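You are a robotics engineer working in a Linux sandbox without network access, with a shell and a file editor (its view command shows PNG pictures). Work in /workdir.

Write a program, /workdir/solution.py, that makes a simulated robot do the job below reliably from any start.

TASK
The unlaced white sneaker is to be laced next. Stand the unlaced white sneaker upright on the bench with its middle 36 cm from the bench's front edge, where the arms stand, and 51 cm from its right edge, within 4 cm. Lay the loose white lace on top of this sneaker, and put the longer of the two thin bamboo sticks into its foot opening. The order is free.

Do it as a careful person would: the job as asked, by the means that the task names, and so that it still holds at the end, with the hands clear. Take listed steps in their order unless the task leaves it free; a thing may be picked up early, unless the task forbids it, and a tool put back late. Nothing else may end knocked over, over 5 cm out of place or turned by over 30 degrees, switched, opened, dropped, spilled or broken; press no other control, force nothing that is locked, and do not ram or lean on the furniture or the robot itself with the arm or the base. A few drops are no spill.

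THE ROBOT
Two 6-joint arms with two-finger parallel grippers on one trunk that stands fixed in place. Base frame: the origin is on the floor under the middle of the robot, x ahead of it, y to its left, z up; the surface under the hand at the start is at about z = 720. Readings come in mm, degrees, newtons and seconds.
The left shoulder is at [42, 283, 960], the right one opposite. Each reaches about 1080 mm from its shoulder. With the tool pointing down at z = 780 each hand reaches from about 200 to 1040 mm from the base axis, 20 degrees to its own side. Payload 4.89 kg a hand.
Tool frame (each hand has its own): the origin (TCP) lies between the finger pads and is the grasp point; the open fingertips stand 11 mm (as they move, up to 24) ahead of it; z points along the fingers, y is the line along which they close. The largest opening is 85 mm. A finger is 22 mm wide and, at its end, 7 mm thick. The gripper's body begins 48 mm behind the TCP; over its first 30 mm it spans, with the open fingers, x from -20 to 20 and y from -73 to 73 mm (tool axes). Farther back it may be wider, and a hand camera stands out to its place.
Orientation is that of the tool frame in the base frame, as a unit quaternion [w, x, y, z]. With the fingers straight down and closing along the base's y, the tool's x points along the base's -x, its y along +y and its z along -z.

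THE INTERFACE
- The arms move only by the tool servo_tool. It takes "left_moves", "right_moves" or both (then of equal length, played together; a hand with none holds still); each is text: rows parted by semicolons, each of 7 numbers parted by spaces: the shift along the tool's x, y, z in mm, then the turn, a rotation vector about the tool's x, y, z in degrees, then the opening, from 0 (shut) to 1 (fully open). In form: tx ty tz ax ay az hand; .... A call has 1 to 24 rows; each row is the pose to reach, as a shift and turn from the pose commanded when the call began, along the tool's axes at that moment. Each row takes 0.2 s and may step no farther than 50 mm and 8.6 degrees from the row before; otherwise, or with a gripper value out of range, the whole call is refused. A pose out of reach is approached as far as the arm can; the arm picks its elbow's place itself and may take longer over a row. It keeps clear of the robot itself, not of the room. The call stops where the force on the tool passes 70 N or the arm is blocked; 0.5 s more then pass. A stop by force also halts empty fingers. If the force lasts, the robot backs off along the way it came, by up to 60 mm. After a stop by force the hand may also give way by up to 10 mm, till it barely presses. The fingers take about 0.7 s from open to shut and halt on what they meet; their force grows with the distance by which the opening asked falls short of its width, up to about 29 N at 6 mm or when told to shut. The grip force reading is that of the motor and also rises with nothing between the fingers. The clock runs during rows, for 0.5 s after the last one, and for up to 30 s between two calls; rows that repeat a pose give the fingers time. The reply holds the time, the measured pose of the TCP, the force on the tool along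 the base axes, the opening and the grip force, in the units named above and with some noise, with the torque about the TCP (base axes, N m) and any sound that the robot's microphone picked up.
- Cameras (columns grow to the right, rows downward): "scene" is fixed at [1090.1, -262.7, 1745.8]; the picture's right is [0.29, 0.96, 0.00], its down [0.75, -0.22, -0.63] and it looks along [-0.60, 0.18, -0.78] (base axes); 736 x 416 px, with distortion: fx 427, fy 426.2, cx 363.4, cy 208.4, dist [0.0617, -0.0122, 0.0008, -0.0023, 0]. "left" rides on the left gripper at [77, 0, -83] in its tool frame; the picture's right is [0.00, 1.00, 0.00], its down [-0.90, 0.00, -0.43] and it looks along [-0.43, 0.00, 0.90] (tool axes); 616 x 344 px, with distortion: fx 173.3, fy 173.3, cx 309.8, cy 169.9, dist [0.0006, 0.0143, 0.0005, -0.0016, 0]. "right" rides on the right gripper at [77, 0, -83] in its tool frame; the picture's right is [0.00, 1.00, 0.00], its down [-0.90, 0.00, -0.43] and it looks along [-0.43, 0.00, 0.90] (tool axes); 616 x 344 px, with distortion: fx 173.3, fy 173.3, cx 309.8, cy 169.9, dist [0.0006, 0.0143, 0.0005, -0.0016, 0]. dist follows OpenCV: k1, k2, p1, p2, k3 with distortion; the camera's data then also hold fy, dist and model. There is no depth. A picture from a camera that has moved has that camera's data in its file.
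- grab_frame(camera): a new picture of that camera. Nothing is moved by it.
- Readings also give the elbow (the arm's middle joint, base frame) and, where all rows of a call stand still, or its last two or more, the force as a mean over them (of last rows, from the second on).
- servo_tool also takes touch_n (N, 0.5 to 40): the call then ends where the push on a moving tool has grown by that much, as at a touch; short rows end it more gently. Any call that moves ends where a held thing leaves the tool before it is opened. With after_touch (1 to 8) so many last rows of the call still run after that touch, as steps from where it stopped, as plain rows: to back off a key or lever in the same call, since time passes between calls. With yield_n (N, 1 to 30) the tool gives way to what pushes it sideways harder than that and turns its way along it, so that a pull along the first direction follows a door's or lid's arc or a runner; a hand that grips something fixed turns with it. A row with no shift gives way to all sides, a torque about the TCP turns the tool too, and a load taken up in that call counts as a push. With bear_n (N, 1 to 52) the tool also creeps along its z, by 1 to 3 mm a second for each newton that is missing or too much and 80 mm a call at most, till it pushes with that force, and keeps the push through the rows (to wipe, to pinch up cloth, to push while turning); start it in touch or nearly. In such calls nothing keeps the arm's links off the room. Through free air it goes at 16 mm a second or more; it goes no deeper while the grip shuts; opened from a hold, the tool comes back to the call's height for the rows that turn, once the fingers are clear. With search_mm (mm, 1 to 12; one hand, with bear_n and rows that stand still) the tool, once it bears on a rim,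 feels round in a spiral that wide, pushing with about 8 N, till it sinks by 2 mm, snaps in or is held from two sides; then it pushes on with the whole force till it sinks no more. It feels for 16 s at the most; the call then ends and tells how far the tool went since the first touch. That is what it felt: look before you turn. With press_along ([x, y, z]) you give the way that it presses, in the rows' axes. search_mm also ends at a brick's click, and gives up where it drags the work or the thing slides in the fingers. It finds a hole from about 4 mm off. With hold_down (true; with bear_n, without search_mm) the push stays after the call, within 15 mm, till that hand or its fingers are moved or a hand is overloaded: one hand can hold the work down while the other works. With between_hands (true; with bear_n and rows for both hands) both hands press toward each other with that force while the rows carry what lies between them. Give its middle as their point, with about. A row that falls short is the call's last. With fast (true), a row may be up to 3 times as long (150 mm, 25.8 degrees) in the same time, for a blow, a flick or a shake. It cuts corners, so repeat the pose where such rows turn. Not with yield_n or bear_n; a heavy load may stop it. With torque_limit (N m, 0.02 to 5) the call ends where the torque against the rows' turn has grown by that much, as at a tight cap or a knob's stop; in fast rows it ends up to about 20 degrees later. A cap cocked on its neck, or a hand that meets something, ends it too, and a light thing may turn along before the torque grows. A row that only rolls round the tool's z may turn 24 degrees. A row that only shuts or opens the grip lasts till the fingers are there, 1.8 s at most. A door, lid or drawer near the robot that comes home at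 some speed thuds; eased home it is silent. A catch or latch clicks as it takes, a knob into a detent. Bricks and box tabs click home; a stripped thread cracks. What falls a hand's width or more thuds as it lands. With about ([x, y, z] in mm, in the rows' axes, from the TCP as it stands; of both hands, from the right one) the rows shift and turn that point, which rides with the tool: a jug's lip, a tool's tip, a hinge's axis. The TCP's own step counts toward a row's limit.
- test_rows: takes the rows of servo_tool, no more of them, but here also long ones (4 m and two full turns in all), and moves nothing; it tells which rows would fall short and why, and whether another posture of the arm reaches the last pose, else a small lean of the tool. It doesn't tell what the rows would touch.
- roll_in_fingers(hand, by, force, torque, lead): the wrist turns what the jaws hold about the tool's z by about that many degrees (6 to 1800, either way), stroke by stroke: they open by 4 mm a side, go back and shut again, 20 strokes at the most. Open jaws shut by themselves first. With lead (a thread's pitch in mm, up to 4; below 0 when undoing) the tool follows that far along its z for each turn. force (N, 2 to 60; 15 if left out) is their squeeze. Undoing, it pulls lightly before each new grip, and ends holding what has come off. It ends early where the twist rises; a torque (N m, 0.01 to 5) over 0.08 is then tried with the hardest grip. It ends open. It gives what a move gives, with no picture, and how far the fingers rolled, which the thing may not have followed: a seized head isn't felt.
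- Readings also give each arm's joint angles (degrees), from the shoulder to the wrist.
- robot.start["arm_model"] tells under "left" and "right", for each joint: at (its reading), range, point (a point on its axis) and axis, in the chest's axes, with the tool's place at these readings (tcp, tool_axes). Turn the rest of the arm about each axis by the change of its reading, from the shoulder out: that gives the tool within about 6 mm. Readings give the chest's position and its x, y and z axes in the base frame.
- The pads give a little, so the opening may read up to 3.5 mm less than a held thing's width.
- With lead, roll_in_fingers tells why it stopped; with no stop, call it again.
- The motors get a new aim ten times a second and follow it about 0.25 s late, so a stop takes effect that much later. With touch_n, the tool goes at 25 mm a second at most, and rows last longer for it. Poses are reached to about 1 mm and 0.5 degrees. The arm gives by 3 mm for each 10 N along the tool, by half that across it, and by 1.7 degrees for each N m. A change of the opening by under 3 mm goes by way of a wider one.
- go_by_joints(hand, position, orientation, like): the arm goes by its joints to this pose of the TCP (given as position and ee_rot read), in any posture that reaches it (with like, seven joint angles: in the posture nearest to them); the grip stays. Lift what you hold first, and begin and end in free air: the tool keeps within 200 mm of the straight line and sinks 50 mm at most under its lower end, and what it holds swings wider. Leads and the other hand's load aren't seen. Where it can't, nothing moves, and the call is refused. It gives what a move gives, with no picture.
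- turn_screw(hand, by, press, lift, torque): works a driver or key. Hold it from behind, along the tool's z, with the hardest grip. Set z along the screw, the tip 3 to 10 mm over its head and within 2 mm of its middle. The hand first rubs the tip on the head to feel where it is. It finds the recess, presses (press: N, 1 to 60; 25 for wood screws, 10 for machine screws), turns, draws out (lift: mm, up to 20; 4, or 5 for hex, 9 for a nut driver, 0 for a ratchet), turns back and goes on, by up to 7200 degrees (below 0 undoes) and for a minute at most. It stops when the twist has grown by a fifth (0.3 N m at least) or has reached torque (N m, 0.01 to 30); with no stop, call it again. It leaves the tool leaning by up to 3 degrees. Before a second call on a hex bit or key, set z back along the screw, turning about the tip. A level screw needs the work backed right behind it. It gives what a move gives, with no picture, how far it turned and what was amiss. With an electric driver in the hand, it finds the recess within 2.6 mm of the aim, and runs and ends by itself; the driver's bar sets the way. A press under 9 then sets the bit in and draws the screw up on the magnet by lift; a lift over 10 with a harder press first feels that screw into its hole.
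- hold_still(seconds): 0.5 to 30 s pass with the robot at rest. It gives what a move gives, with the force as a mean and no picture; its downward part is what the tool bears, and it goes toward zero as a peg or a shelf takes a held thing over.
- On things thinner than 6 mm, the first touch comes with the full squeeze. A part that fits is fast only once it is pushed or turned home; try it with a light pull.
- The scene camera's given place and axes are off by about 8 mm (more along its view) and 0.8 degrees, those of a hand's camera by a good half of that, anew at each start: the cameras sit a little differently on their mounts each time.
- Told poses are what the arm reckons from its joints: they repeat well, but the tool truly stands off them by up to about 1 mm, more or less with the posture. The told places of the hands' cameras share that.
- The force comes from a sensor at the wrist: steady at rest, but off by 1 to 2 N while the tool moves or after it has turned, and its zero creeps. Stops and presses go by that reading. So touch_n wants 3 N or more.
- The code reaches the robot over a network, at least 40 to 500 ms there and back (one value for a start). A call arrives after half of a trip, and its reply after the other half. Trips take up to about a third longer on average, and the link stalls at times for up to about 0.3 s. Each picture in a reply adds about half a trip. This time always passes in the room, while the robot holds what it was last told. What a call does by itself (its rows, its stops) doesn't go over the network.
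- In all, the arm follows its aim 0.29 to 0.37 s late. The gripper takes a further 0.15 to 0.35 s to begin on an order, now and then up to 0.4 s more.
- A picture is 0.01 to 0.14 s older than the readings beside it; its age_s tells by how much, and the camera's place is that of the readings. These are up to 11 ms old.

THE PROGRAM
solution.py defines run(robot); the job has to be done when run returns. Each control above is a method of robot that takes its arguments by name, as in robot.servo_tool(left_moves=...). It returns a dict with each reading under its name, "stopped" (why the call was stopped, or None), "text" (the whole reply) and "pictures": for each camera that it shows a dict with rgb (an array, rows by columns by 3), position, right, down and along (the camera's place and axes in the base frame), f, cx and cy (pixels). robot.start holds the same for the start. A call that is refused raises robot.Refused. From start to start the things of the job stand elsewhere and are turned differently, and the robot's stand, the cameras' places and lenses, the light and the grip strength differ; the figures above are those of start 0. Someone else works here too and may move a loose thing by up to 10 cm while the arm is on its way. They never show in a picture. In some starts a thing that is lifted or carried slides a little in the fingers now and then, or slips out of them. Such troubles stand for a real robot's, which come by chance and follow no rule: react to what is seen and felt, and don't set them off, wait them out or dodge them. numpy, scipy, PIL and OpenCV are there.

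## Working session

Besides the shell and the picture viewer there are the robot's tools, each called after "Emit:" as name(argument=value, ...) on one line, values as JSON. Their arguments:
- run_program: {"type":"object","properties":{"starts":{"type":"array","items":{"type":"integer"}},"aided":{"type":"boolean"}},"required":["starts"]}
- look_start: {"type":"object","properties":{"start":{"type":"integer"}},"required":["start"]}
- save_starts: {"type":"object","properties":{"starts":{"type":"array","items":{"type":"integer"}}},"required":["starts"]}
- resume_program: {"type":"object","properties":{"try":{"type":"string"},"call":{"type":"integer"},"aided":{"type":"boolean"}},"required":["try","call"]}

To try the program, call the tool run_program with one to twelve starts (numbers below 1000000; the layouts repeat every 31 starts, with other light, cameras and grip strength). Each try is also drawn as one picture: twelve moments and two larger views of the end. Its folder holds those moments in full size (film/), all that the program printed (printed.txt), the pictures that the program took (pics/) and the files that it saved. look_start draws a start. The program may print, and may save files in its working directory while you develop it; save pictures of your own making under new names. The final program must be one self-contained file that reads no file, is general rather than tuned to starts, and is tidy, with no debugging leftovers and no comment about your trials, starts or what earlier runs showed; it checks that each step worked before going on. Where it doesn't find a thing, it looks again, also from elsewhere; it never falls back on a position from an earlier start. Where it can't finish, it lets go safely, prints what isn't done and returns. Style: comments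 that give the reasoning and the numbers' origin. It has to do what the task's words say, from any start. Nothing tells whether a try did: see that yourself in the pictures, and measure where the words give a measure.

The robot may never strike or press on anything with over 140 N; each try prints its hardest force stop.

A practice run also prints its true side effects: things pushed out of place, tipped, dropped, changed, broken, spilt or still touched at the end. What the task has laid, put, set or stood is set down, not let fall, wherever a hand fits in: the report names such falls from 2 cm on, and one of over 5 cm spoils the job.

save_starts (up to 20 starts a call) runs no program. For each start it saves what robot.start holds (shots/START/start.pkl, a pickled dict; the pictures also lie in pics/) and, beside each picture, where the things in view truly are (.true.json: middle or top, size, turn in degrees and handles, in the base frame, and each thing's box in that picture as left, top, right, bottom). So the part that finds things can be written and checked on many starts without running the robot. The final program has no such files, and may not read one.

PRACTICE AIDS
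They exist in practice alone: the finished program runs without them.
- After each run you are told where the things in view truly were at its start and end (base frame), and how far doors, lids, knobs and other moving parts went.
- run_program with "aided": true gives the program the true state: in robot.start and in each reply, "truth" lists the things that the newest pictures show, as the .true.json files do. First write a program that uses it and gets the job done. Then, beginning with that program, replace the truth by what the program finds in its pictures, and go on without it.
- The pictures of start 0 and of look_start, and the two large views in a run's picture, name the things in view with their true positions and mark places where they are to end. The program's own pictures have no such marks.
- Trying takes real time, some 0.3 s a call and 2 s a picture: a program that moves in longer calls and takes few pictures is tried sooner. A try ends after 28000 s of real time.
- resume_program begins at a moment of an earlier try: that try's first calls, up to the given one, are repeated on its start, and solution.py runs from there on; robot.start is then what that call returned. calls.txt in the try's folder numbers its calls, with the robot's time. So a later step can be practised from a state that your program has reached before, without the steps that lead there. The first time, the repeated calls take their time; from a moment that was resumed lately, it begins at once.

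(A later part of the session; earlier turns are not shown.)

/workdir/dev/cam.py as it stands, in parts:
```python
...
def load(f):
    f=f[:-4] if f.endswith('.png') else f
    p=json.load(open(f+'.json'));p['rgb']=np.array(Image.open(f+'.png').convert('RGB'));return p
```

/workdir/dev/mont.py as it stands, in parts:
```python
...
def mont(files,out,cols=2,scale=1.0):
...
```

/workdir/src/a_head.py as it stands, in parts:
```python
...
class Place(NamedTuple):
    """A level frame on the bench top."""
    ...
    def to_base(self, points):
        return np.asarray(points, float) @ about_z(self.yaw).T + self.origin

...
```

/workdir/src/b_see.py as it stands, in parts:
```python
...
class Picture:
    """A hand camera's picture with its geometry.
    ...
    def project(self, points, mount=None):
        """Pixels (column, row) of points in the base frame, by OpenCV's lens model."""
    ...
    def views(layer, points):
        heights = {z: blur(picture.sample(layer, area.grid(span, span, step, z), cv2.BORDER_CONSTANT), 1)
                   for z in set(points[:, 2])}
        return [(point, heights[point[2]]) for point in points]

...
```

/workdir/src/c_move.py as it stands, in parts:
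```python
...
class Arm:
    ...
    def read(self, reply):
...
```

```bash
cd /workdir; ls runs/024_start14; cat dev/x_stub.py dev/x_drop2.py /tmp/p.py dev/build.py src/z_debug.py dev/lib.py dev/sum.py dev/ed.py; grep -v "^.*read\|loops\|cand" runs/024_start14/log.txt | cut -c1-200 | head -150
```

```text
calls.txt
film
film.png
log.txt
pics
printed.txt
solution.py
views.pkl
def stub(robot):
    j=Job(robot);j.bench=Place(173.3,-629.2,0);j.goal=Place(533.3,-119.2,0);j.sneaker=Place(532.5,-119,90.1)
    j.arm.mount=np.array([.8,.5,-4.3,.2,0,0]);j.stick_in=True;return j
def truth(robot,name,cam='scene'):
    T=robot.grab_frame(camera=cam)['truth']
    t=[t for t in T if t['name']==name]
    return t[0] if t else None
def _run(robot):
    j=stub(robot)
    mv=Arm.move;todo=list(DROPS)
    def move(self,position=None,yaw=None,pitch=None,*a,**k):
        if todo and pitch==-TONGUE_SLOPE:
            f=todo.pop(0)
            mv(self,position+about_z(j.sneaker.yaw)@[f[0],f[1],0],yaw,pitch,**k);mv(self,self.position-f[2]*UP,step=10);mv(self,opening=.8,rest=4);self.rise();self.opening=0;mv(self,rest=4)
            t=truth(robot,'white lace') or truth(robot,'white lace',self.side);print('drop',f,t and j.sneaker.to_own(t['centre']))
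            return False
        return mv(self,position,yaw,pitch,*a,**k)
    Arm.move=move
    j.find_bench=j.find_sneaker=lambda:None
    try: j.do();print('END',j.not_done())
    except Unfinished as e: print('UNF',e,j.not_done())
DROPS=[(0,-52,40),(0,50,0)]
import sys,re
s=''.join(open('/workdir/src/'+f).read() for f in('a_head.py','b_see.py','c_move.py','d_job.py'))
if sys.argv[1]=='final':
    s=''.join(l for l in s.splitlines(True) if not l.lstrip().startswith('DEBUG('))
else:
    s+=open('/workdir/src/z_debug.py').read()
    for f in sys.argv[2:]: s+=open(f).read()
compile(s,'solution.py','exec');open('/workdir/solution.py','w').write(s);print(len(s.splitlines()),'lines')


import pickle as _pk, re as _re, traceback as _tb
np.set_printoptions(precision=1,suppress=True,linewidth=250,legacy='1.25')
_L=[];_P=[]
def DEBUG(*a,pics=(),reply=None,arm=None,data=None):
    if reply is not None:
        s='  %s t%.1f %s y%.0f p%.0f w%.1f F%s %s'%(arm.side[0],reply['clock'],arm.position,arm.yaw,arm.pitch,arm.width,np.array(reply.get(arm.side+'_mean force',reply[arm.side+'_ft_force'])),(reply.get('stopped') or '')[:110])
    elif data is not None:
        _P.append((data,arm.mount.copy(),arm.width>80));s='  PIC %d'%(len(_P)-1)
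    else: s=_re.sub(r'(\d\.\d\d\d)\d+',r'\1',' '.join(map(str,a))).replace('\n',' ').replace('array','')
    _L.append(s)
_run=run
def run(robot):
    try:
        if '_before' in globals(): _before(robot)
        _run(robot)
    finally:
        open('log.txt','w').write('\n'.join(_L)+'\n');_pk.dump(_P,open('views.pkl','wb'))
        print('rounds',sum(l.startswith('STATE') for l in _L))
import sys,time;sys.path.insert(0,'/workdir/dev')
import numpy as np
LOG=[]
def DEBUG(*a,pics=(),**k): LOG.append((a,pics))
exec(open('/workdir/src/a_head.py').read()+open('/workdir/src/b_see.py').read())
from mont import mont;from data import *
np.set_printoptions(precision=1,suppress=True,linewidth=200,legacy='1.25')
def im8(a):
    a=np.asarray(a)
    if a.ndim==3:return a
    return np.repeat((np.clip(a.astype(float),0,1)*255).astype(np.uint8)[...,None],3,2)
def TP(t): return Place(*t['centre'][:2],t['yaw'])
def dif(a,b): return None if a is None else np.array([a[0]-b[0],a[1]-b[1],wrap(a[2]-b[2])])
import sys,glob,re
for d in sorted(glob.glob('/workdir/runs/%s_*'%sys.argv[1]),key=lambda d:int(d.split('start')[1])):
    o=[];arm=None;held=None
    for l in open(d+'/log.txt'):
        m=re.match(r'  ([lr]) t([\d.]+) \[(.*?)\] y(\S+) p(\S+) w(\S+) F\[(.*?)\] (.*)',l)
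        if m:
            if m[1]!=arm and float(m[2])>9:arm=m[1];o.append(arm.upper())
            w=float(m[6])
            if held and 60<w<held-1:o.append('slid%.0f'%w)
            held=w if 68<w<78 and float(m[3].split()[2])>770 else None
            if 'left the tool' in m[8]:o.append('SLIP@%s'%m[2])
            elif 'as was asked' in m[8]:o.append('t%d'%(float(m[3].split()[2])-720))
            elif m[8].strip():o.append('STOP(%s)'%m[8][15:80])
        elif l.startswith('STATE'):o.append('|'+''.join(k for k,w in(('S','sneaker isn'),('K','stick isn'),('C','lace isn')) if w in l))
        elif l.startswith('ON'):o.append('on'+l[3:-1].replace(' ',''))
        elif l.startswith('GRIP'):o.append('g%.0f/%.0f'%tuple(map(float,l.split()[-2:])))
        elif 'None' in l and l[0].isupper():o.append(l.split()[0]+'None')
    print(d.split('start')[1],' '.join(o))
def sub(s,a,b):
    assert s.count(a)==1,(s.count(a),a);return s.replace(a,b)
def cut(s,a,b,new):
    i=s.index(a);j=s.index(b,i);return s[:i]+new+s[j:]
  r t142.5 [ 644.5 -209.1  941. ] y-35 p27 w85.1 F[-6.6 12.3  4.9] 
  l t142.5 [ 380.2  600.1 1079.6] y0 p0 w85.1 F[-0.2 -0.1 -0.3] 
  l t144.0 [ 380.2  600.1 1079.6] y0 p0 w85.1 F[-0.2 -0.2 -0.1] 
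STATE Place(x=532.5, y=-119, yaw=90.1) ["the lace isn't on the sneaker"]
  r t147.3 [ 405.9   -9.6 1134.6] y0 p-0 w85.1 F[-4.6  9.   3. ] 
  PIC 0
lace 0.467 3908.0
  r t150.5 [ 393.3 -255.8  985.9] y-0 p-0 w85.1 F[-4.1  8.4  2.8] 
  PIC 1
lace 0.444 3720.0
GRIP 16.661 111.425 [ 346.7 -255.2  744. ] -30.0 0.0
  r t153.0 [ 346.9 -255.8  910.4] y-30 p0 w85.1 F[-6.2 11.8  4. ] 
  r t154.5 [ 346.  -254.6  863.2] y-30 p0 w85.1 F[-6.  11.4  4.8] 
  PIC 2
lace 0.435 3464.0
GRIP 16.396 109.242 [ 348.9 -255.2  744. ] -30.0 0.0
  r t156.3 [ 349.3 -254.5  864.5] y-30 p0 w85.1 F[-6.8 12.   4.3] 
  r t162.2 [ 348.9 -256.   743.9] y-30 p-0 w85.1 F[ 0.7 -0.1  0.3] 
  r t163.5 [ 349.1 -255.3  737.3] y-30 p-0 w68.5 F[0.  0.  0.7] 
  r t165.4 [ 349.2 -255.3  739.4] y-30 p0 w60.5 F[ 0.7 -0.2  0.1] 
  r t166.7 [ 348.3 -255.3  740.9] y-30 p-0 w50.4 F[1.6 0.5 2. ] 
  r t168.6 [ 349.1 -254.7  742.2] y-30 p-0 w41.3 F[0.4 2.2 4.4] 
  r t170.5 [ 349.1 -255.1  743.4] y-30 p0 w31.7 F[0.6 1.8 3.5] 
  r t172.4 [ 348.9 -255.4  744.1] y-30 p0 w22.4 F[ 0.2 -0.6  1.6] 
  r t174.5 [ 349.1 -255.5  745.2] y-30 p0 w16.0 F[ 0.4 -0.7 -0.6] 
  r t176.6 [ 349.2 -255.4  746.8] y-30 p0 w11.5 F[ 0.1 -0.1 -0.5] 
  r t180.0 [ 348.4 -255.5  909.3] y-30 p0 w10.9 F[ 0.3 -0.2 -1.1] 
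  r t183.1 [ 412.7 -182.3  928.2] y-90 p0 w9.6 F[-3.9  4.5  1.6] 
  PIC 3
TRACK Place(x=533.566, y=-119.420, yaw=89.860)
  r t186.9 [586.3 -87.1 914.7] y-90 p-18 w9.6 F[-4.3  4.8  1.6] 
  r t189.0 [586.3 -87.  875.4] y-90 p-18 w9.6 F[-4.5  5.   1.6] 
  r t191.4 [586.4 -87.1 875.3] y-90 p-18 w68.5 F[-4.2  4.7  1.7] 
  r t192.9 [586.4 -87.5 909.7] y-90 p-18 w68.5 F[-4.4  5.   0.9] 
  r t194.8 [586.4 -87.5 909.5] y-90 p-18 w0.0 F[-4.3  4.9  1.1] 
  r t198.0 [ 644.4 -206.9  941.3] y-35 p27 w85.1 F[-0.   0.7  0.9] 
  PIC 4
  r t201.8 [ 527.4 -133.2  992.1] y35 p-17 w85.1 F[ 5.5 -5.5 -3.4] 
  PIC 5
MEASURE [Place(x=532.127, y=-119.534, yaw=90.154), Place(x=531.347, y=-120.202, yaw=90.293)]
IN [-144.5   -0.1  118.5] [-35.    0.7  48.4]
IN [-144.5   -0.7  118.5] [-32.    1.   46.5]
ON [0.019, 0.015]
STATE Place(x=531.347, y=-120.202, yaw=90.293) ["the lace isn't on the sneaker"]
  r t204.6 [ 628.8  -88.  1035.2] y-0 p-0 w85.1 F[ 2.  -2.9 -1.3] 
  PIC 6
lace 0.271 1280.0
  r t206.4 [ 628.9  -88.3 1080.2] y-0 p-0 w85.1 F[ 2.6 -3.2 -1.6] 
  r t210.7 [ 382.  -600.3 1079.3] y-0 p0 w85.1 F[ 2.1 -3.3 -1.8] 
  l t214.2 [ 640.1  252.1 1079.9] y0 p0 w85.1 F[ 0.  -0.5  0.3] 
  l t217.6 [ 525.4 -134.3  993.5] y35 p-17 w85.1 F[-1.1 -1.5  0.2] 
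  PIC 7
  l t220.5 [ 614.2 -189.5  953.7] y-18 p16 w85.1 F[0.3 0.7 0. ] 
  l t221.6 [ 613.9 -189.3  952.2] y-18 p16 w85.1 F[ 0.9  0.8 -0.2] 
  l t222.6 [ 613.9 -189.3  952.2] y-18 p16 w85.1 F[ 0.4  0.8 -0.2] 
  l t223.7 [ 613.8 -189.4  951.2] y-19 p17 w85.1 F[0.5 0.5 0. ] 
  PIC 8
MEASURE [Place(x=533.616, y=-119.544, yaw=89.559), Place(x=535.377, y=-121.481, yaw=89.557)]
mount [ 533.3 -121.9   89.6   -2.1   -0.1   -5.    -0.     0.    -0. ] 0.527
  l t228.0 [687.6 252.8 988.9] y-0 p0 w85.1 F[-0.1  0.2 -0. ] 
  PIC 9
lace 0.075 316.0
  l t231.7 [ 406.9   -9.4 1133.7] y0 p-0 w85.1 F[-0.4 -0.2  0. ] 
  PIC 10
lace 0.283 756.0
  l t234.4 [ 627.2   69.5 1134.5] y-0 p0 w85.1 F[ 0.  -0.2  0.3] 
  PIC 11
lace 0.271 1680.0
  l t239.0 [ 378.8  599.7 1078.1] y0 p-0 w85.1 F[-0.4  0.4 -0.1] 
  r t244.4 [ 845.4 -110.3 1076.5] y0 p0 w85.1 F[ 2.5 -2.6 -1.4] 
  r t245.5 [ 846.1 -108.5 1076.5] y0 p-0 w85.1 F[ 2.4 -3.2 -1.5] 
  r t246.5 [ 847.4 -106.9 1076.1] y0 p-1 w85.1 F[ 2.4 -3.1 -1.6] 
  r t248.4 [ 847.8 -104.6 1075.7] y0 p-1 w85.1 F[ 2.4 -3.  -1.2] 
  r t249.5 [ 849.8 -103.6 1072.8] y0 p-1 w85.1 F[ 2.5 -2.7 -1.4] 
  r t250.6 [ 851.6 -102.7 1069.9] y0 p-1 w85.1 F[ 2.  -2.7 -1.6] 
  r t251.7 [ 853.3 -101.4 1067.6] y0 p-1 w85.1 F[ 2.2 -3.  -1.4] 
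  r t252.7 [ 855.1  -99.8 1064.9] y0 p-1 w85.1 F[ 2.2 -2.8 -1.2] 
  PIC 12
lace 0.225 1152.0
  r t257.0 [ 406.3 -279.2 1133.9] y0 p0 w85.1 F[ 1.9 -3.  -1.7] 
  PIC 13
lace 0.078 320.0
  r t261.3 [ 407.2  271.  1136.1] y0 p0 w85.1 F[ 2.1 -2.7 -1. ] 
  PIC 14
lace 0.281 1764.0
  r t266.6 [ 380.  -559.5 1080.8] y0 p0 w85.1 F[ 2.7 -2.8 -1.4] 
  r t268.4 [ 380.3 -601.  1080.6] y0 p0 w85.1 F[ 2.4 -2.7 -1.4] 
  l t270.0 [ 327.5  617.7 1079.5] y-0 p-0 w85.1 F[-0.6  0.3 -0.2] 
  l t271.8 [372.5 617.6 986.2] y0 p-0 w85.1 F[ 0.2  0.6 -0.2] 
  PIC 15
lace 0.016 44.0
  l t277.3 [ 646.7 -132.1 1010.9] y-47 p14 w85.1 F[ 0.7  2.  -0.6] 
  l t278.3 [ 646.8 -133.1 1010.2] y-47 p14 w85.1 F[ 0.6  2.  -1. ] 
  l t279.4 [ 646.5 -133.6 1010.3] y-47 p14 w85.1 F[ 0.7  2.2 -0.8] 
  l t280.4 [ 646.5 -135.1 1010.1] y-48 p14 w85.1 F[ 0.6  2.2 -1.2] 
  PIC 16
lace 0.231 3064.0
  l t283.4 [ 660.  -125.   985.3] y0 p0 w85.1 F[-0.  0. -0.] 
  PIC 17
lace 0.248 3440.0
GRIP 18.874 -11.532 [ 611.6 -114.6  746.3] -80.0 -30.0
  l t286.6 [ 423.6  -59.9 1175.5] y0 p0 w85.1 F[-0.5  0.2 -0.1] 
  PIC 18
TRACK Place(x=532.094, y=-123.905, yaw=89.788)
room
END Place(x=483.299, y=-149.2, yaw=105) 61.309
SPOT [ 513.3 -134.2  720. ] 135.014
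  l t291.4 [ 532.8 -168.7  913.3] y-90 p0 w85.1 F[ 0.8  3.4 -1.6] 
  PIC 19
TRACK Place(x=531.993, y=-120.610, yaw=89.169)
  l t293.6 [ 532.6 -165.6  859.1] y-91 p0 w85.1 F[ 0.8  3.5 -1.3] 
  l t297.8 [ 533.  -165.8  784.3] y-91 p0 w85.1 F[ 0.1 -0.1  0.1] 
  l t300.5 [ 533.3 -165.6  785.5] y-91 p0 w73.6 F[1.3 0.3 1.9] 
  l t302.6 [ 532.1 -165.4  820.6] y-91 p-0 w73.6 F[-0.1  0.  -4.2] 
  l t304.0 [ 513.8 -179.3  822. ] y-91 p-0 w73.6 F[ 0.1  0.2 -3.4] 
  l t305.4 [ 526.5 -177.4  822.5] y-75 p-0 w73.6 F[-0.6 -0.3 -3.4] 
  l t306.9 [ 496.2 -192.   821.5] y-75 p-0 w73.6 F[ 0.2 -0.2 -3.1] 
  l t310.5 [ 496.1 -192.7  785.4] y-75 p0 w73.6 F[-1.1 -2.5  1. ] 
  l t312.6 [ 496.3 -192.4  783.1] y-75 p0 w85.1 F[-0.3 -0.2  0.2] 
  l t315.2 [ 497.4 -189.9 1080.1] y-75 p-0 w85.1 F[-0.4 -0.2 -0.7] 
  l t320.2 [ 379.8  599.5 1081.5] y0 p-0 w85.1 F[-0.8 -3.4  1. ] 
  r t323.5 [ 393.5 -208.5 1079.2] y0 p0 w85.1 F[ 2.2 -2.2 -1.7] 
  r t325.7 [ 480.7 -163.3  993. ] y35 p-17 w85.1 F[ 5.1 -5.2 -3.1] 
  PIC 20
  r t329.4 [ 597.6 -236.8  940.9] y-35 p27 w85.1 F[0.1 0.5 0.4] 
  PIC 21
MEASURE [Place(x=480.404, y=-149.422, yaw=106.161), Place(x=481.120, y=-147.969, yaw=106.217)]
IN [-146.     0.4  119.4] [-39.5   2.2  51.3]
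IN [-144.5    1.   118.5] [-30.5   1.3  45.5]
ON [0.014, 0.017]
  r t332.5 [ 661.2 -126.2  985.1] y-0 p0 w85.1 F[ 2.5 -2.6 -1.6] 
  PIC 22
lace 0.291 3880.0
GRIP 27.461 19.771 [ 603.2 -126.   744. ] -90.0 0.0
  r t336.6 [ 603.8 -126.3  910.6] y-90 p0 w85.1 F[-3.4  5.3  1.9] 
  r t338.0 [ 603.5 -125.8  863.9] y-90 p0 w85.1 F[-4.4  4.8  2. ] 
  PIC 23
lace 0.239 3132.0
GRIP 27.995 26.178 [ 607.  -125.4  744. ] -100.0 0.0
  r t340.1 [ 607.1 -125.4  863.9] y-100 p-0 w85.1 F[-4.4  5.5  2.2] 
  r t346.0 [ 607.4 -125.2  744.4] y-100 p-0 w85.1 F[0.4 0.5 0.8] 
  r t347.2 [ 608.9 -125.1  742.7] y-101 p-0 w70.1 F[ 2.1 -0.7 11.8] 
  r t349.2 [ 609.3 -125.4  744.2] y-101 p0 w62.7 F[ 5.2 -0.5 18.2] 
  r t350.4 [ 608.  -125.5  746.6] y-100 p-0 w54.4 F[ 6.1 -1.9 20.2] 
  r t351.7 [ 606.2 -125.1  748.7] y-101 p0 w43.5 F[ 6.   0.2 18.6] 
  r t353.6 [ 605.1 -126.2  750.8] y-101 p0 w32.8 F[ 3.9  0.8 10.7] 
  r t355.6 [ 605.7 -125.1  753.1] y-100 p-0 w23.2 F[ 0.5 -0.9  2.3] 
  r t357.5 [ 606.4 -126.1  757.3] y-100 p-0 w13.1 F[0.1 0.8 0.1] 
  r t359.6 [ 606.5 -126.   758.5] y-100 p-0 w6.7 F[ 0.2  0.3 -0.2] 
  r t362.8 [ 606.1 -126.2  910.4] y-100 p-0 w6.7 F[ 0.3  0.3 -1. ] 
```

```bash
cd /workdir; grep -v "loops\|cand" runs/024_start14/log.txt | cut -c1-130 | sed -n 151,420p | grep -v "^  [lr] t.*w85\.[0-9]"; cat runs/024_start14/printed.txt
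```

```text
  r t366.3 [ 383.3 -240.7  925.7] y-74 p0 w6.4 F[ 1.5 -1.6 -1.4] 
  PIC 24
TRACK Place(x=482.435, y=-148.092, yaw=106.051)
  r t369.2 [ 425.6 -130.7  915.2] y-74 p-18 w6.1 F[ 1.  -1.9 -1.2] 
  r t370.4 [ 425.7 -130.8  915.2] y-74 p-18 w6.1 F[ 0.7 -2.  -1.7] 
  r t372.9 [ 425.7 -130.6  915.3] y-74 p-18 w67.5 F[ 0.7 -2.  -1.6] 
  r t374.8 [ 425.6 -130.7  915.2] y-74 p-18 w0.0 F[ 0.7 -1.7 -1.4] 
  r t377.9 [ 596.5 -237.   940.4] y-35 p27 w84.8 F[ 4.1 -5.  -1.4] 
  PIC 25
  r t381.6 [ 479.5 -161.6  992.4] y35 p-17 w84.8 F[  9.6 -11.1  -5.5] 
  PIC 26
MEASURE [Place(x=481.752, y=-147.739, yaw=106.185), Place(x=480.402, y=-149.217, yaw=105.658)]
IN [-144.5   -1.   118.5] [-29.    0.2  44.5]
IN [-144.4   -2.4  118.4] [-39.5   0.4  51.3]
ON [0.027, 0.019]
STATE Place(x=480.402, y=-149.217, yaw=105.658) ["the sneaker isn't at its place", "the lace isn't on the sneaker"]
  r t384.4 [ 467.7 -130.4 1035.6] y0 p-0 w84.8 F[ 6.7 -8.6 -4.1] 
  PIC 27
lace 0.396 2996.0
  r t386.3 [ 447.6 -184.8  985.2] y0 p-0 w84.8 F[ 7.1 -8.7 -4.1] 
  PIC 28
lace 0.353 2292.0
GRIP 24.494 5.625 [ 399.8 -194.7  746.3] 60.0 -30.0
  r t389.8 [ 369.7 -246.1  910.9] y60 p-30 w84.8 F[ 11.4 -12.7  -6.3] 
  r t391.4 [ 369.9 -246.8  851.4] y60 p-30 w84.8 F[ 11.6 -13.1  -6.4] 
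  PIC 29
lace 0.374 2524.0
GRIP 24.814 7.292 [ 399.4 -197.3  746.3] 60.0 -30.0
  r t393.2 [ 369.9 -246.8  851.5] y60 p-30 w84.8 F[ 11.4 -13.   -6.2] 
  r t394.3 [ 369.7 -246.6  850.4] y60 p-30 w84.8 F[0.1 0.1 0.1] 
  r t395.3 [ 369.8 -246.8  849.6] y60 p-30 w84.8 F[0.1 0.2 0. ] 
  r t396.4 [ 369.8 -246.8  849.5] y60 p-30 w84.8 F[-0.1 -0.1  0.1] 
  r t397.4 [ 369.8 -246.8  849.5] y60 p-30 w84.8 F[-0.1  0.   0.1] 
  r t398.5 [ 369.8 -246.8  849.5] y60 p-30 w84.8 F[-0.2  0.   0. ] 
  r t399.5 [ 369.8 -246.8  849.5] y60 p-30 w84.8 F[-0.1  0.1  0.3] 
  r t400.6 [ 369.8 -246.8  849.5] y60 p-30 w84.8 F[ 0.1 -0.1  0. ] 
  r t401.7 [ 369.8 -246.8  849.5] y60 p-30 w84.8 F[-0.1  0.   0.1] 
  r t403.3 [ 369.9 -246.2  910.6] y60 p-30 w84.8 F[ 0.1  0.1 -0.9] 
  r t405.4 [ 477.9 -162.   991.5] y35 p-17 w84.8 F[-2.1  1.8  0.6] 
  PIC 30
  r t409.0 [ 594.3 -237.3  941.1] y-35 p27 w84.8 F[-7.3  8.2  4.7] 
  PIC 31
MEASURE [Place(x=480.146, y=-149.019, yaw=105.725), Place(x=481.611, y=-147.993, yaw=106.005)]
IN [-146.    -0.1  119.5] [-39.6   2.7  51.3]
IN [-144.5    0.7  118.5] [-30.5   1.4  45.5]
ON [0.017, 0.025]
STATE Place(x=481.611, y=-147.993, yaw=106.005) ["the sneaker isn't at its place", "the lace isn't on the sneaker"]
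  r t412.0 [ 411.5 -247.4 1035.2] y0 p-0 w84.8 F[-5.2  4.5  2.1] 
  PIC 32
lace 0.384 2752.0
  r t414.1 [ 446.5 -185.   985.8] y0 p-0 w84.8 F[-4.6  4.8  2.2] 
  PIC 33
lace 0.343 2328.0
GRIP 25.473 6.863 [ 400.2 -194.2  746.3] -120.0 30.0
  r t419.0 [ 370.1 -245.8  910.4] y-120 p30 w84.8 F[-10.3  14.3   7.3] 
  r t420.7 [ 370.3 -246.4  850. ] y-120 p30 w84.8 F[-10.5  14.2   7.8] 
  PIC 34
lace 0.374 2792.0
GRIP 23.851 6.759 [ 401.3 -195.8  746.3] -120.0 30.0
  r t422.5 [ 371.4 -247.5  850.1] y-120 p30 w84.8 F[-10.7  14.5   7.4] 
  r t424.8 [ 379.5 -233.8  822.1] y-120 p30 w84.8 F[-0.3 -0.5  0.4] 
  r t425.8 [ 379.5 -233.8  821.7] y-120 p30 w84.8 F[-0.1  0.2  0. ] 
  r t426.9 [ 379.6 -233.8  821.7] y-120 p30 w84.8 F[-0.1  0.1  0. ] 
  r t427.9 [ 379.6 -233.8  821.7] y-120 p30 w84.8 F[ 0.2 -0.1  0. ] 
  r t428.9 [ 379.6 -233.8  821.7] y-120 p30 w84.8 F[-0.2  0.1 -0.1] 
  r t430.0 [ 379.6 -233.8  821.7] y-120 p30 w84.8 F[0. 0. 0.] 
  r t431.1 [ 379.6 -233.8  821.7] y-120 p30 w84.8 F[ 0.1 -0.1 -0.2] 
  r t432.1 [ 379.6 -233.8  821.7] y-120 p30 w84.8 F[-0.1 -0.3 -0.1] 
  r t433.9 [ 379.2 -233.8  910.3] y-120 p30 w84.8 F[-0.1  0.  -1.1] 
  r t437.3 [ 595.8 -236.5  940.7] y-35 p27 w84.8 F[ 4.  -6.9 -3. ] 
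  PIC 35
  r t441.0 [ 478.5 -161.8  992.5] y35 p-17 w84.8 F[  8.8 -13.2  -6.9] 
  PIC 36
MEASURE [Place(x=480.940, y=-148.319, yaw=106.101), Place(x=480.491, y=-149.379, yaw=105.799)]
IN [-143.    -0.8  117.5] [-29.    0.2  44.6]
IN [-144.5   -1.9  118.5] [-39.5   0.5  51.3]
ON [0.028, 0.017]
STATE Place(x=480.491, y=-149.379, yaw=105.799) ["the sneaker isn't at its place", "the lace isn't on the sneaker"]
  r t443.8 [ 421.4 -232.9 1035.9] y-0 p-0 w84.8 F[  5.8 -10.2  -5.6] 
  PIC 37
lace 0.406 3020.0
  r t445.7 [ 445.9 -184.2  985.4] y0 p0 w84.8 F[ 6.6 -9.4 -5.3] 
  PIC 38
lace 0.360 2412.0
GRIP 24.496 6.497 [ 399.7 -196.1  746.3] 60.0 -30.0
  r t449.2 [ 369.9 -247.6  909.7] y60 p-30 w84.8 F[ 10.7 -14.3  -7.6] 
  r t450.9 [ 369.6 -248.7  852.1] y60 p-30 w84.8 F[ 10.8 -14.7  -7. ] 
  PIC 39
lace 0.378 2548.0
GRIP 23.153 7.433 [ 399.7 -198.2  746.3] 60.0 -30.0
  r t452.7 [ 369.6 -248.6  852.2] y60 p-30 w84.8 F[ 10.7 -14.7  -7.4] 
  r t453.7 [ 369.6 -248.6  852.2] y60 p-30 w84.8 F[ 0.1 -0.1 -0.1] 
  r t454.8 [ 369.6 -248.6  852.2] y60 p-30 w84.8 F[-0.1 -0.2  0. ] 
  r t455.8 [ 369.6 -248.6  852.2] y60 p-30 w84.8 F[-0.3  0.1  0. ] 
  r t456.8 [ 369.6 -248.6  852.2] y60 p-30 w84.8 F[0.  0.1 0.1] 
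  r t458.5 [ 368.7 -247.9  909.8] y60 p-30 w84.8 F[ 0.5  0.3 -0.9] 
  r t460.7 [ 478.2 -162.8  992.4] y35 p-17 w84.8 F[-1.6  1.8  0.6] 
  PIC 40
  r t464.4 [ 594.7 -237.3  941.4] y-35 p27 w84.8 F[-6.8  8.5  4.6] 
  PIC 41
MEASURE [Place(x=480.275, y=-149.506, yaw=106.344), Place(x=481.097, y=-148.396, yaw=106.198)]
IN [-146.     0.2  119.4] [-38.    2.1  50.3]
IN [-144.5    0.9  118.5] [-29.    0.9  44.6]
ON [0.017, 0.023]
STATE Place(x=481.097, y=-148.396, yaw=106.198) ["the sneaker isn't at its place", "the lace isn't on the sneaker"]
  r t467.4 [ 411.8 -249.4 1035.2] y0 p0 w84.8 F[-4.6  4.7  2. ] 
  PIC 42
lace 0.393 2796.0
  r t469.5 [ 446.1 -184.1  986.2] y0 p0 w84.8 F[-4.   5.4  2.5] 
  PIC 43
lace 0.363 2580.0
GRIP 32.355 16.337 [ 403.4 -183.5  744. ] 30.0 0.0
  r t472.0 [ 403.7 -183.5  910.1] y30 p-0 w84.8 F[-2.1  2.   1.3] 
  r t473.4 [ 403.5 -183.4  863.7] y30 p-0 w84.8 F[-2.5  2.4  1.8] 
  PIC 44
lace 0.365 2580.0
GRIP 31.981 16.589 [ 403.3 -184.1  744. ] 30.0 0.0
  r t475.3 [ 403.9 -184.1  863.5] y30 p0 w84.8 F[-2.1  2.4  1.1] 
  r t481.1 [ 402.9 -183.9  744.1] y30 p0 w84.8 F[ 0.3 -0.5  0.6] 
  r t483.1 [ 403.9 -184.6  739.4] y30 p0 w68.8 F[ 0.8 -1.5  4.9] 
  r t485.0 [ 403.6 -184.1  740.3] y30 p0 w60.0 F[ 0.2 -1.7  9. ] 
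  r t486.9 [ 403.7 -184.1  742.2] y30 p-0 w51.2 F[ 1.  -1.9  9.8] 
  r t488.9 [ 403.3 -184.3  743.6] y30 p-0 w41.9 F[ 1.6 -1.1  9.2] 
  r t490.1 [ 403.  -183.8  744.7] y30 p-0 w32.8 F[ 1.3 -2.4  6.7] 
  r t491.4 [ 402.1 -183.8  746.3] y30 p0 w23.2 F[ 0.1 -0.6  0.6] 
  r t493.3 [ 403.6 -184.   748.4] y30 p0 w13.1 F[ 0.  -0.6 -0.2] 
  r t495.3 [ 403.4 -184.   749.4] y30 p1 w8.3 F[ 0.1 -0.6  0. ] 
  r t498.7 [ 403.  -184.5  910.1] y30 p1 w8.3 F[-0.2 -0.2 -0.8] 
  r t502.6 [ 383.4 -241.6  926.5] y-73 p-0 w6.7 F[-7.2  9.1  4.1] 
  PIC 45
TRACK Place(x=482.640, y=-148.203, yaw=106.152)
  r t506.0 [ 473.9 -117.2  915.4] y-74 p-18 w6.7 F[-8.1  8.9  3.7] 
  r t508.4 [ 473.9 -117.2  850.3] y-74 p-18 w6.7 F[-8.   8.5  4.5] 
  r t512.5 [ 473.7 -116.6  820. ] y-74 p-18 w6.7 F[0.  0.1 1.1] stopped in row 17 (right hand): the force on the tool changed by a
  r t513.6 [ 473.7 -116.5  819.9] y-74 p-18 w6.7 F[-0.1  0.   1.4] stopped in row 3 (right hand): the force on the tool changed by
  r t515.6 [ 473.6 -116.7  821.8] y-74 p-18 w20.3 F[-0.5  0.4 -0.6] 
  r t517.5 [ 473.4 -116.2  822.3] y-74 p-18 w32.3 F[-0.7  0.2  2.2] 
  r t519.4 [ 474.3 -117.2  821.4] y-74 p-18 w51.5 F[ 0.   0.2 -0.2] 
  PIC 46
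  PIC 47
MEASURE [Place(x=481.889, y=-148.164, yaw=106.598), Place(x=481.610, y=-149.086, yaw=106.056)]
IN [-143.     0.9  117.5] [-29.    1.4  44.6]
IN [-144.5    0.1  118.5] [-38.    1.8  50.3]
ON [0.095, 0.090]
lace 0.301 1660.0
  PIC 48
  PIC 49
MEASURE [Place(x=481.044, y=-149.267, yaw=106.948), Place(x=480.491, y=-148.830, yaw=106.106)]
IN [-144.5   -0.6  118.5] [-51.5   1.2  59. ]
IN [-143.    -0.8  117.5] [-60.5   0.4  64.7]
ON [0.107, 0.142]
lace 0.244 1212.0
  PIC 50
  PIC 51
MEASURE [Place(x=481.436, y=-149.273, yaw=106.503), Place(x=481.528, y=-149.852, yaw=106.547)]
IN [-141.5    0.7  116.6] [-39.5   3.7  51.3]
IN [-144.5    1.3  118.5] [-41.    1.6  52.2]
ON [0.094, 0.107]
lace 0.258 1344.0
STATE Place(x=481.528, y=-149.852, yaw=106.547) ["the sneaker isn't at its place", "the lace isn't on the sneaker"]
  PIC 52
lace 0.274 1912.0
  PIC 53
lace 0.197 1304.0
  PIC 54
lace 0.325 1036.0
  PIC 55
lace 0.297 1996.0
  PIC 56
lace 0.240 2240.0
GRIP 67.211 334.028 [928.5  70.3 746.3] 60.0 -30.0
  PIC 57
lace 0.180 736.0
  PIC 58
lace 0.075 164.0
  PIC 59
lace 0.271 1676.0
  PIC 60
lace 0.016 40.0
  PIC 61
lace 0.298 1384.0
  PIC 62
lace 0.058 128.0
  PIC 63
lace 0.223 1344.0
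  PIC 64
lace 0.074 400.0
  PIC 65
lace 0.281 1320.0
  PIC 66
lace 0.046 100.0
  PIC 67
lace 0.098 364.0
  PIC 68
lace 0.187 920.0
  PIC 69
lace 0.272 1000.0
  PIC 70
lace 0.274 2804.0
  PIC 71
lace 0.051 180.0
  PIC 72
lace 0.320 4140.0
  PIC 73
lace 0.056 268.0
  PIC 74
lace 0.132 692.0
  PIC 75
lace 0.346 3932.0
  PIC 76
lace 0.014 36.0
  PIC 77
TRACK Place(x=481.871, y=-152.624, yaw=106.551)
room
END Place(x=533.3, y=50.8, yaw=90) 170.0
drop (0, -52, 40) [ -5.4 -81.4  12. ]
drop (0, 50, 0) [-7.9 73.5 21. ]
A thing lies out of reach.
The longer stick wasn't found.
END ["the stick isn't in the foot opening", "the lace isn't on the sneaker"]
rounds 11
```

View /workdir/runs/024_start14/film.png

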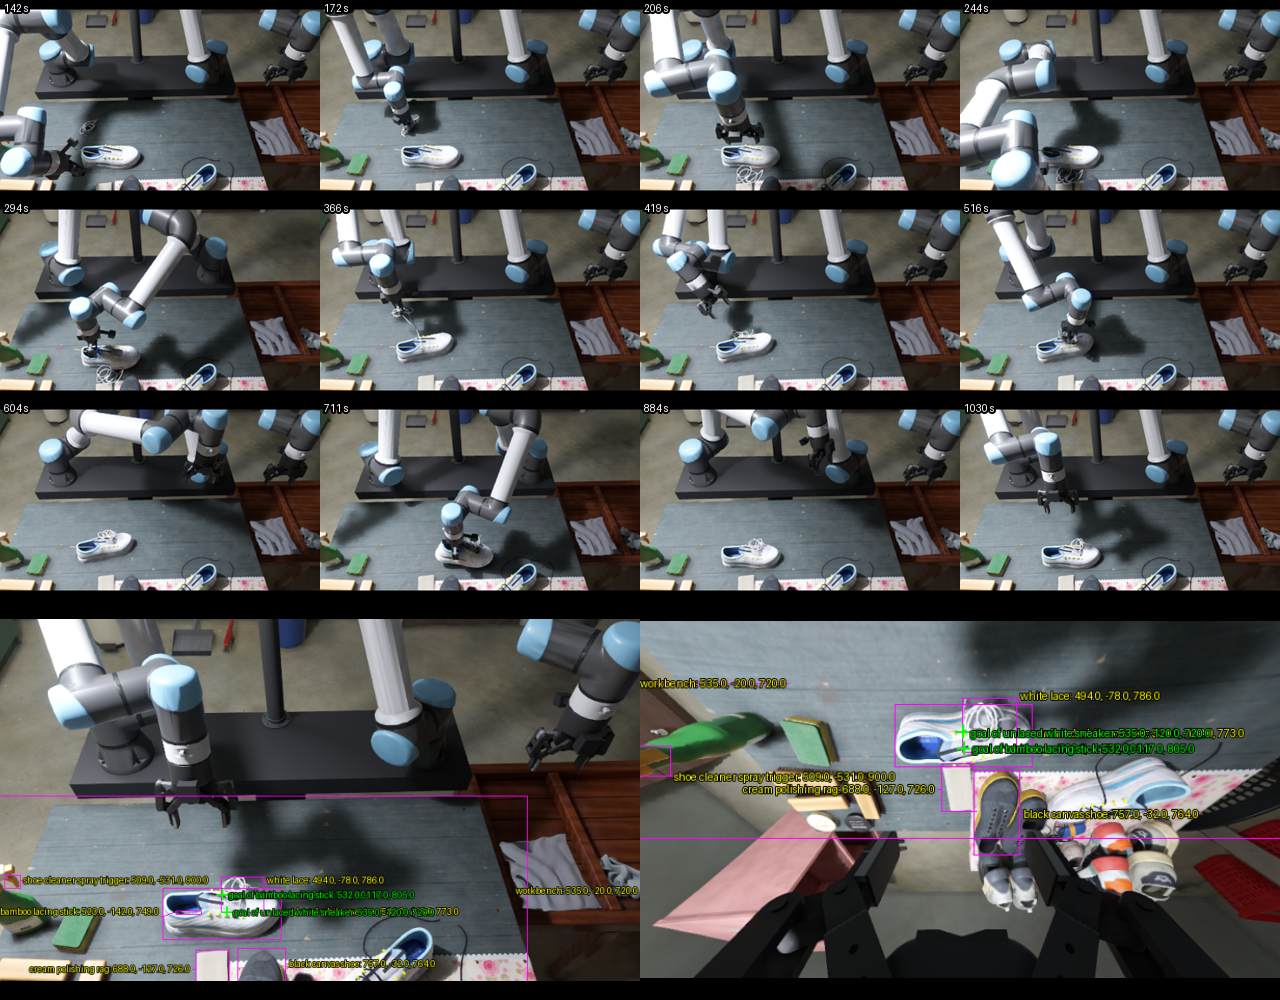

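```bash
cd /workdir; grep -n "PIC\|^IN\|MEASURE\|STATE\|^END\|^ON" runs/024_start14/log.txt | sed -n '/PIC 77/,$p' | cut -c1-110 | head -70; cat dev/mont.py; sed -n 1,30p dev/data.py
```

```text
487:  PIC 77
492:END Place(x=533.3, y=50.8, yaw=90) 170.0
495:  PIC 78
512:  PIC 79
514:  PIC 80
519:MEASURE [Place(x=533.327, y=52.035, yaw=89.913), Place(x=531.798, y=50.617, yaw=91.377)]
522:IN [-98.6 -12.   89.1] [-31.2   3.   46. ]
523:IN [-84.7  18.9  80.2] [-42.8  15.   53.4]
524:ON [0.096, 0.063]
527:  PIC 81
529:  PIC 82
534:MEASURE [Place(x=532.890, y=50.269, yaw=89.575), Place(x=532.504, y=51.874, yaw=89.780)]
537:IN [-83.1  -8.7  79.2] [-52.2  -2.3  59.4]
538:ON [0.136, 0.075]
541:  PIC 83
543:  PIC 84
548:MEASURE [Place(x=532.674, y=51.375, yaw=89.565), Place(x=532.684, y=50.600, yaw=90.660)]
551:IN [-89.8 -15.9  83.5] [-45.2  -2.8  54.9]
552:ON [0.103, 0.084]
555:  PIC 85
558:  PIC 86
561:  PIC 87
567:  PIC 88
570:  PIC 89
572:  PIC 90
577:MEASURE [Place(x=532.132, y=50.658, yaw=91.225), Place(x=532.916, y=52.254, yaw=90.456)]
580:IN [-87.7  18.7  82.1] [-44.3  15.6  54.3]
581:ON [0.051, 0.101]
584:STATE Place(x=532.916, y=52.254, yaw=90.456) ["the sneaker isn't at its place", "the stick isn't in the fo
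586:  PIC 91
591:END Place(x=533.3, y=-119.2, yaw=90) 0.0
594:  PIC 92
609:  PIC 93
611:  PIC 94
616:MEASURE [Place(x=531.749, y=-118.635, yaw=90.337), Place(x=530.032, y=-119.507, yaw=91.598)]
619:IN [-100.   -12.6   90. ] [-32.6   2.4  46.9]
620:IN [-73.1  38.2  72.8] [-29.5  27.   44.9]
621:ON [0.082, 0.043]
623:STATE Place(x=530.032, y=-119.507, yaw=91.598) ["the stick isn't in the foot opening", "the lace isn't on 
625:  PIC 95
627:  PIC 96
630:  PIC 97
632:  PIC 98
634:  PIC 99
636:  PIC 100
639:  PIC 101
641:  PIC 102
643:  PIC 103
645:  PIC 104
647:  PIC 105
651:  PIC 106
653:  PIC 107
658:END Place(x=413.299, y=-199.2, yaw=105) 147.222
661:  PIC 108
676:  PIC 109
678:  PIC 110
683:MEASURE [Place(x=411.921, y=-200.275, yaw=106.262), Place(x=410.072, y=-202.122, yaw=107.044)]
686:IN [-103.5  -10.6   92.2] [-28.4   3.9  44.1]
687:IN [-76.   38.9  74.7] [-30.1  25.1  45.2]
688:ON [0.087, 0.088]
691:  PIC 111
693:  PIC 112
695:  PIC 113
698:  PIC 114
700:  PIC 115
702:  PIC 116
706:  PIC 117
708:  PIC 118
711:  PIC 119
713:  PIC 120
import sys,glob,numpy as np
from PIL import Image,ImageDraw
def mont(files,out,cols=2,scale=1.0):
    ims=[(Image.open(f).convert('RGB') if isinstance(f,str) else Image.fromarray(f)) for f in files]
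    w=int(max(i.width for i in ims)*scale);h=int(max(i.height for i in ims)*scale)
    rows=(len(ims)+cols-1)//cols
    M=Image.new('RGB',(w*cols,h*rows))
    for k,i in enumerate(ims):
        i=i.resize((int(i.width*scale),int(i.height*scale)),Image.LANCZOS)
        if isinstance(files[k],str): ImageDraw.Draw(i).text((3,3),'/'.join(files[k].split('/')[-3::2]),fill=(255,255,0))
        M.paste(i,((k%cols)*w,(k//cols)*h))
    M.save(out)
if __name__=='__main__':
    mont(sys.argv[4:],sys.argv[1],int(sys.argv[2]),float(sys.argv[3]))
import pickle,glob
def survey():
    for f in sorted(glob.glob('/workdir/runs/008_*/views.pkl')):
        yield f.split('/')[-2],pickle.load(open(f,'rb'))
```

```bash
cd /workdir; sed -n 492,512p runs/024_start14/log.txt | cut -c1-120; cat > /tmp/t.py <<'E'
exec(open('/workdir/dev/lib.py').read())
import pickle
V=pickle.load(open('/workdir/runs/024_start14/views.pkl','rb'))
ims=[]
for k,s in((78,Place(481.5,-149.5,106.5)),(79,Place(533,51,90)),(80,Place(533,51,90)),(81,Place(533,51,90)),(82,Place(533,51,90)),(83,Place(533,51,90)),(84,Place(533,51,90)),(92,Place(533,51,90)),(46,Place(481.5,-149.5,106.5)),(47,Place(481.5,-149.5,106.5)),(56,Place(928,70)),(12,Place(928,70))):
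    p=Picture(*V[k]);c=p.project(s.to_base([-20,0,60])).astype(int)
    a=np.pad(V[k][0]['rgb'],((100,100),(100,100),(0,0)))[c[1]+30:c[1]+170,c[0]:c[0]+200]
    ims.append(a)
mont(ims,'/tmp/a.png',4,1.8)
E
python3 /tmp/t.py
```

```text
END Place(x=533.3, y=50.8, yaw=90) 170.0
SPOT [513.3 -44.2 720. ] 114.738
  l t694.6 [ 495.7 -196.   914.4] y-74 p-0 w85.1 F[ 0.2  0.1 -0. ] 
  PIC 78
cand Place(x=481.016, y=-149.749, yaw=106.551) 0.505
loops 8
TRACK Place(x=481.731, y=-150.355, yaw=106.254)
  l t696.7 [ 495.1 -193.7  859.3] y-74 p-0 w85.1 F[ 0.1  0.3 -0.1] 
  l t701.0 [ 495.5 -192.6  783.8] y-74 p0 w85.1 F[-0.3  0.1  0.1] 
  l t703.1 [ 495.1 -193.5  784.3] y-74 p-0 w73.9 F[0.5 0.5 0.4] 
  l t705.1 [ 495.8 -192.7  821.5] y-74 p-0 w73.9 F[-0.1 -0.1 -3.6] 
  l t707.4 [526.6 -87.  822. ] y-74 p-0 w73.9 F[-0.2 -0.4 -3.4] 
  l t709.0 [514.6 -88.7 822.5] y-90 p-0 w73.9 F[ 0.3  0.9 -3.5] 
  l t711.1 [534.6   5.4 822.1] y-90 p-0 w73.9 F[-0.1  0.2 -3.6] 
  l t714.9 [535.6   5.1 786.8] y-90 p0 w73.6 F[ 0.3 -3.3  7.6] 
  l t717.5 [534.9   5.9 783.1] y-90 p-0 w85.1 F[0.4 0.1 0.5] 
  l t720.2 [ 534.9    6.  1080.3] y-90 p-0 w85.1 F[ 0.4  0.4 -0.3] 
  l t724.7 [ 377.   600.  1079.1] y0 p-0 w85.1 F[-0.7 -2.7  1.3] 
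  r t728.9 [ 446.4  -10.  1080.8] y-0 p0 w85.1 F[ 5.7 -6.2 -2.1] 
  r t731.5 [645.1 -38.6 941.2] y-35 p27 w85.1 F[ 3.9 -3.3 -0.2] 
  PIC 79
```

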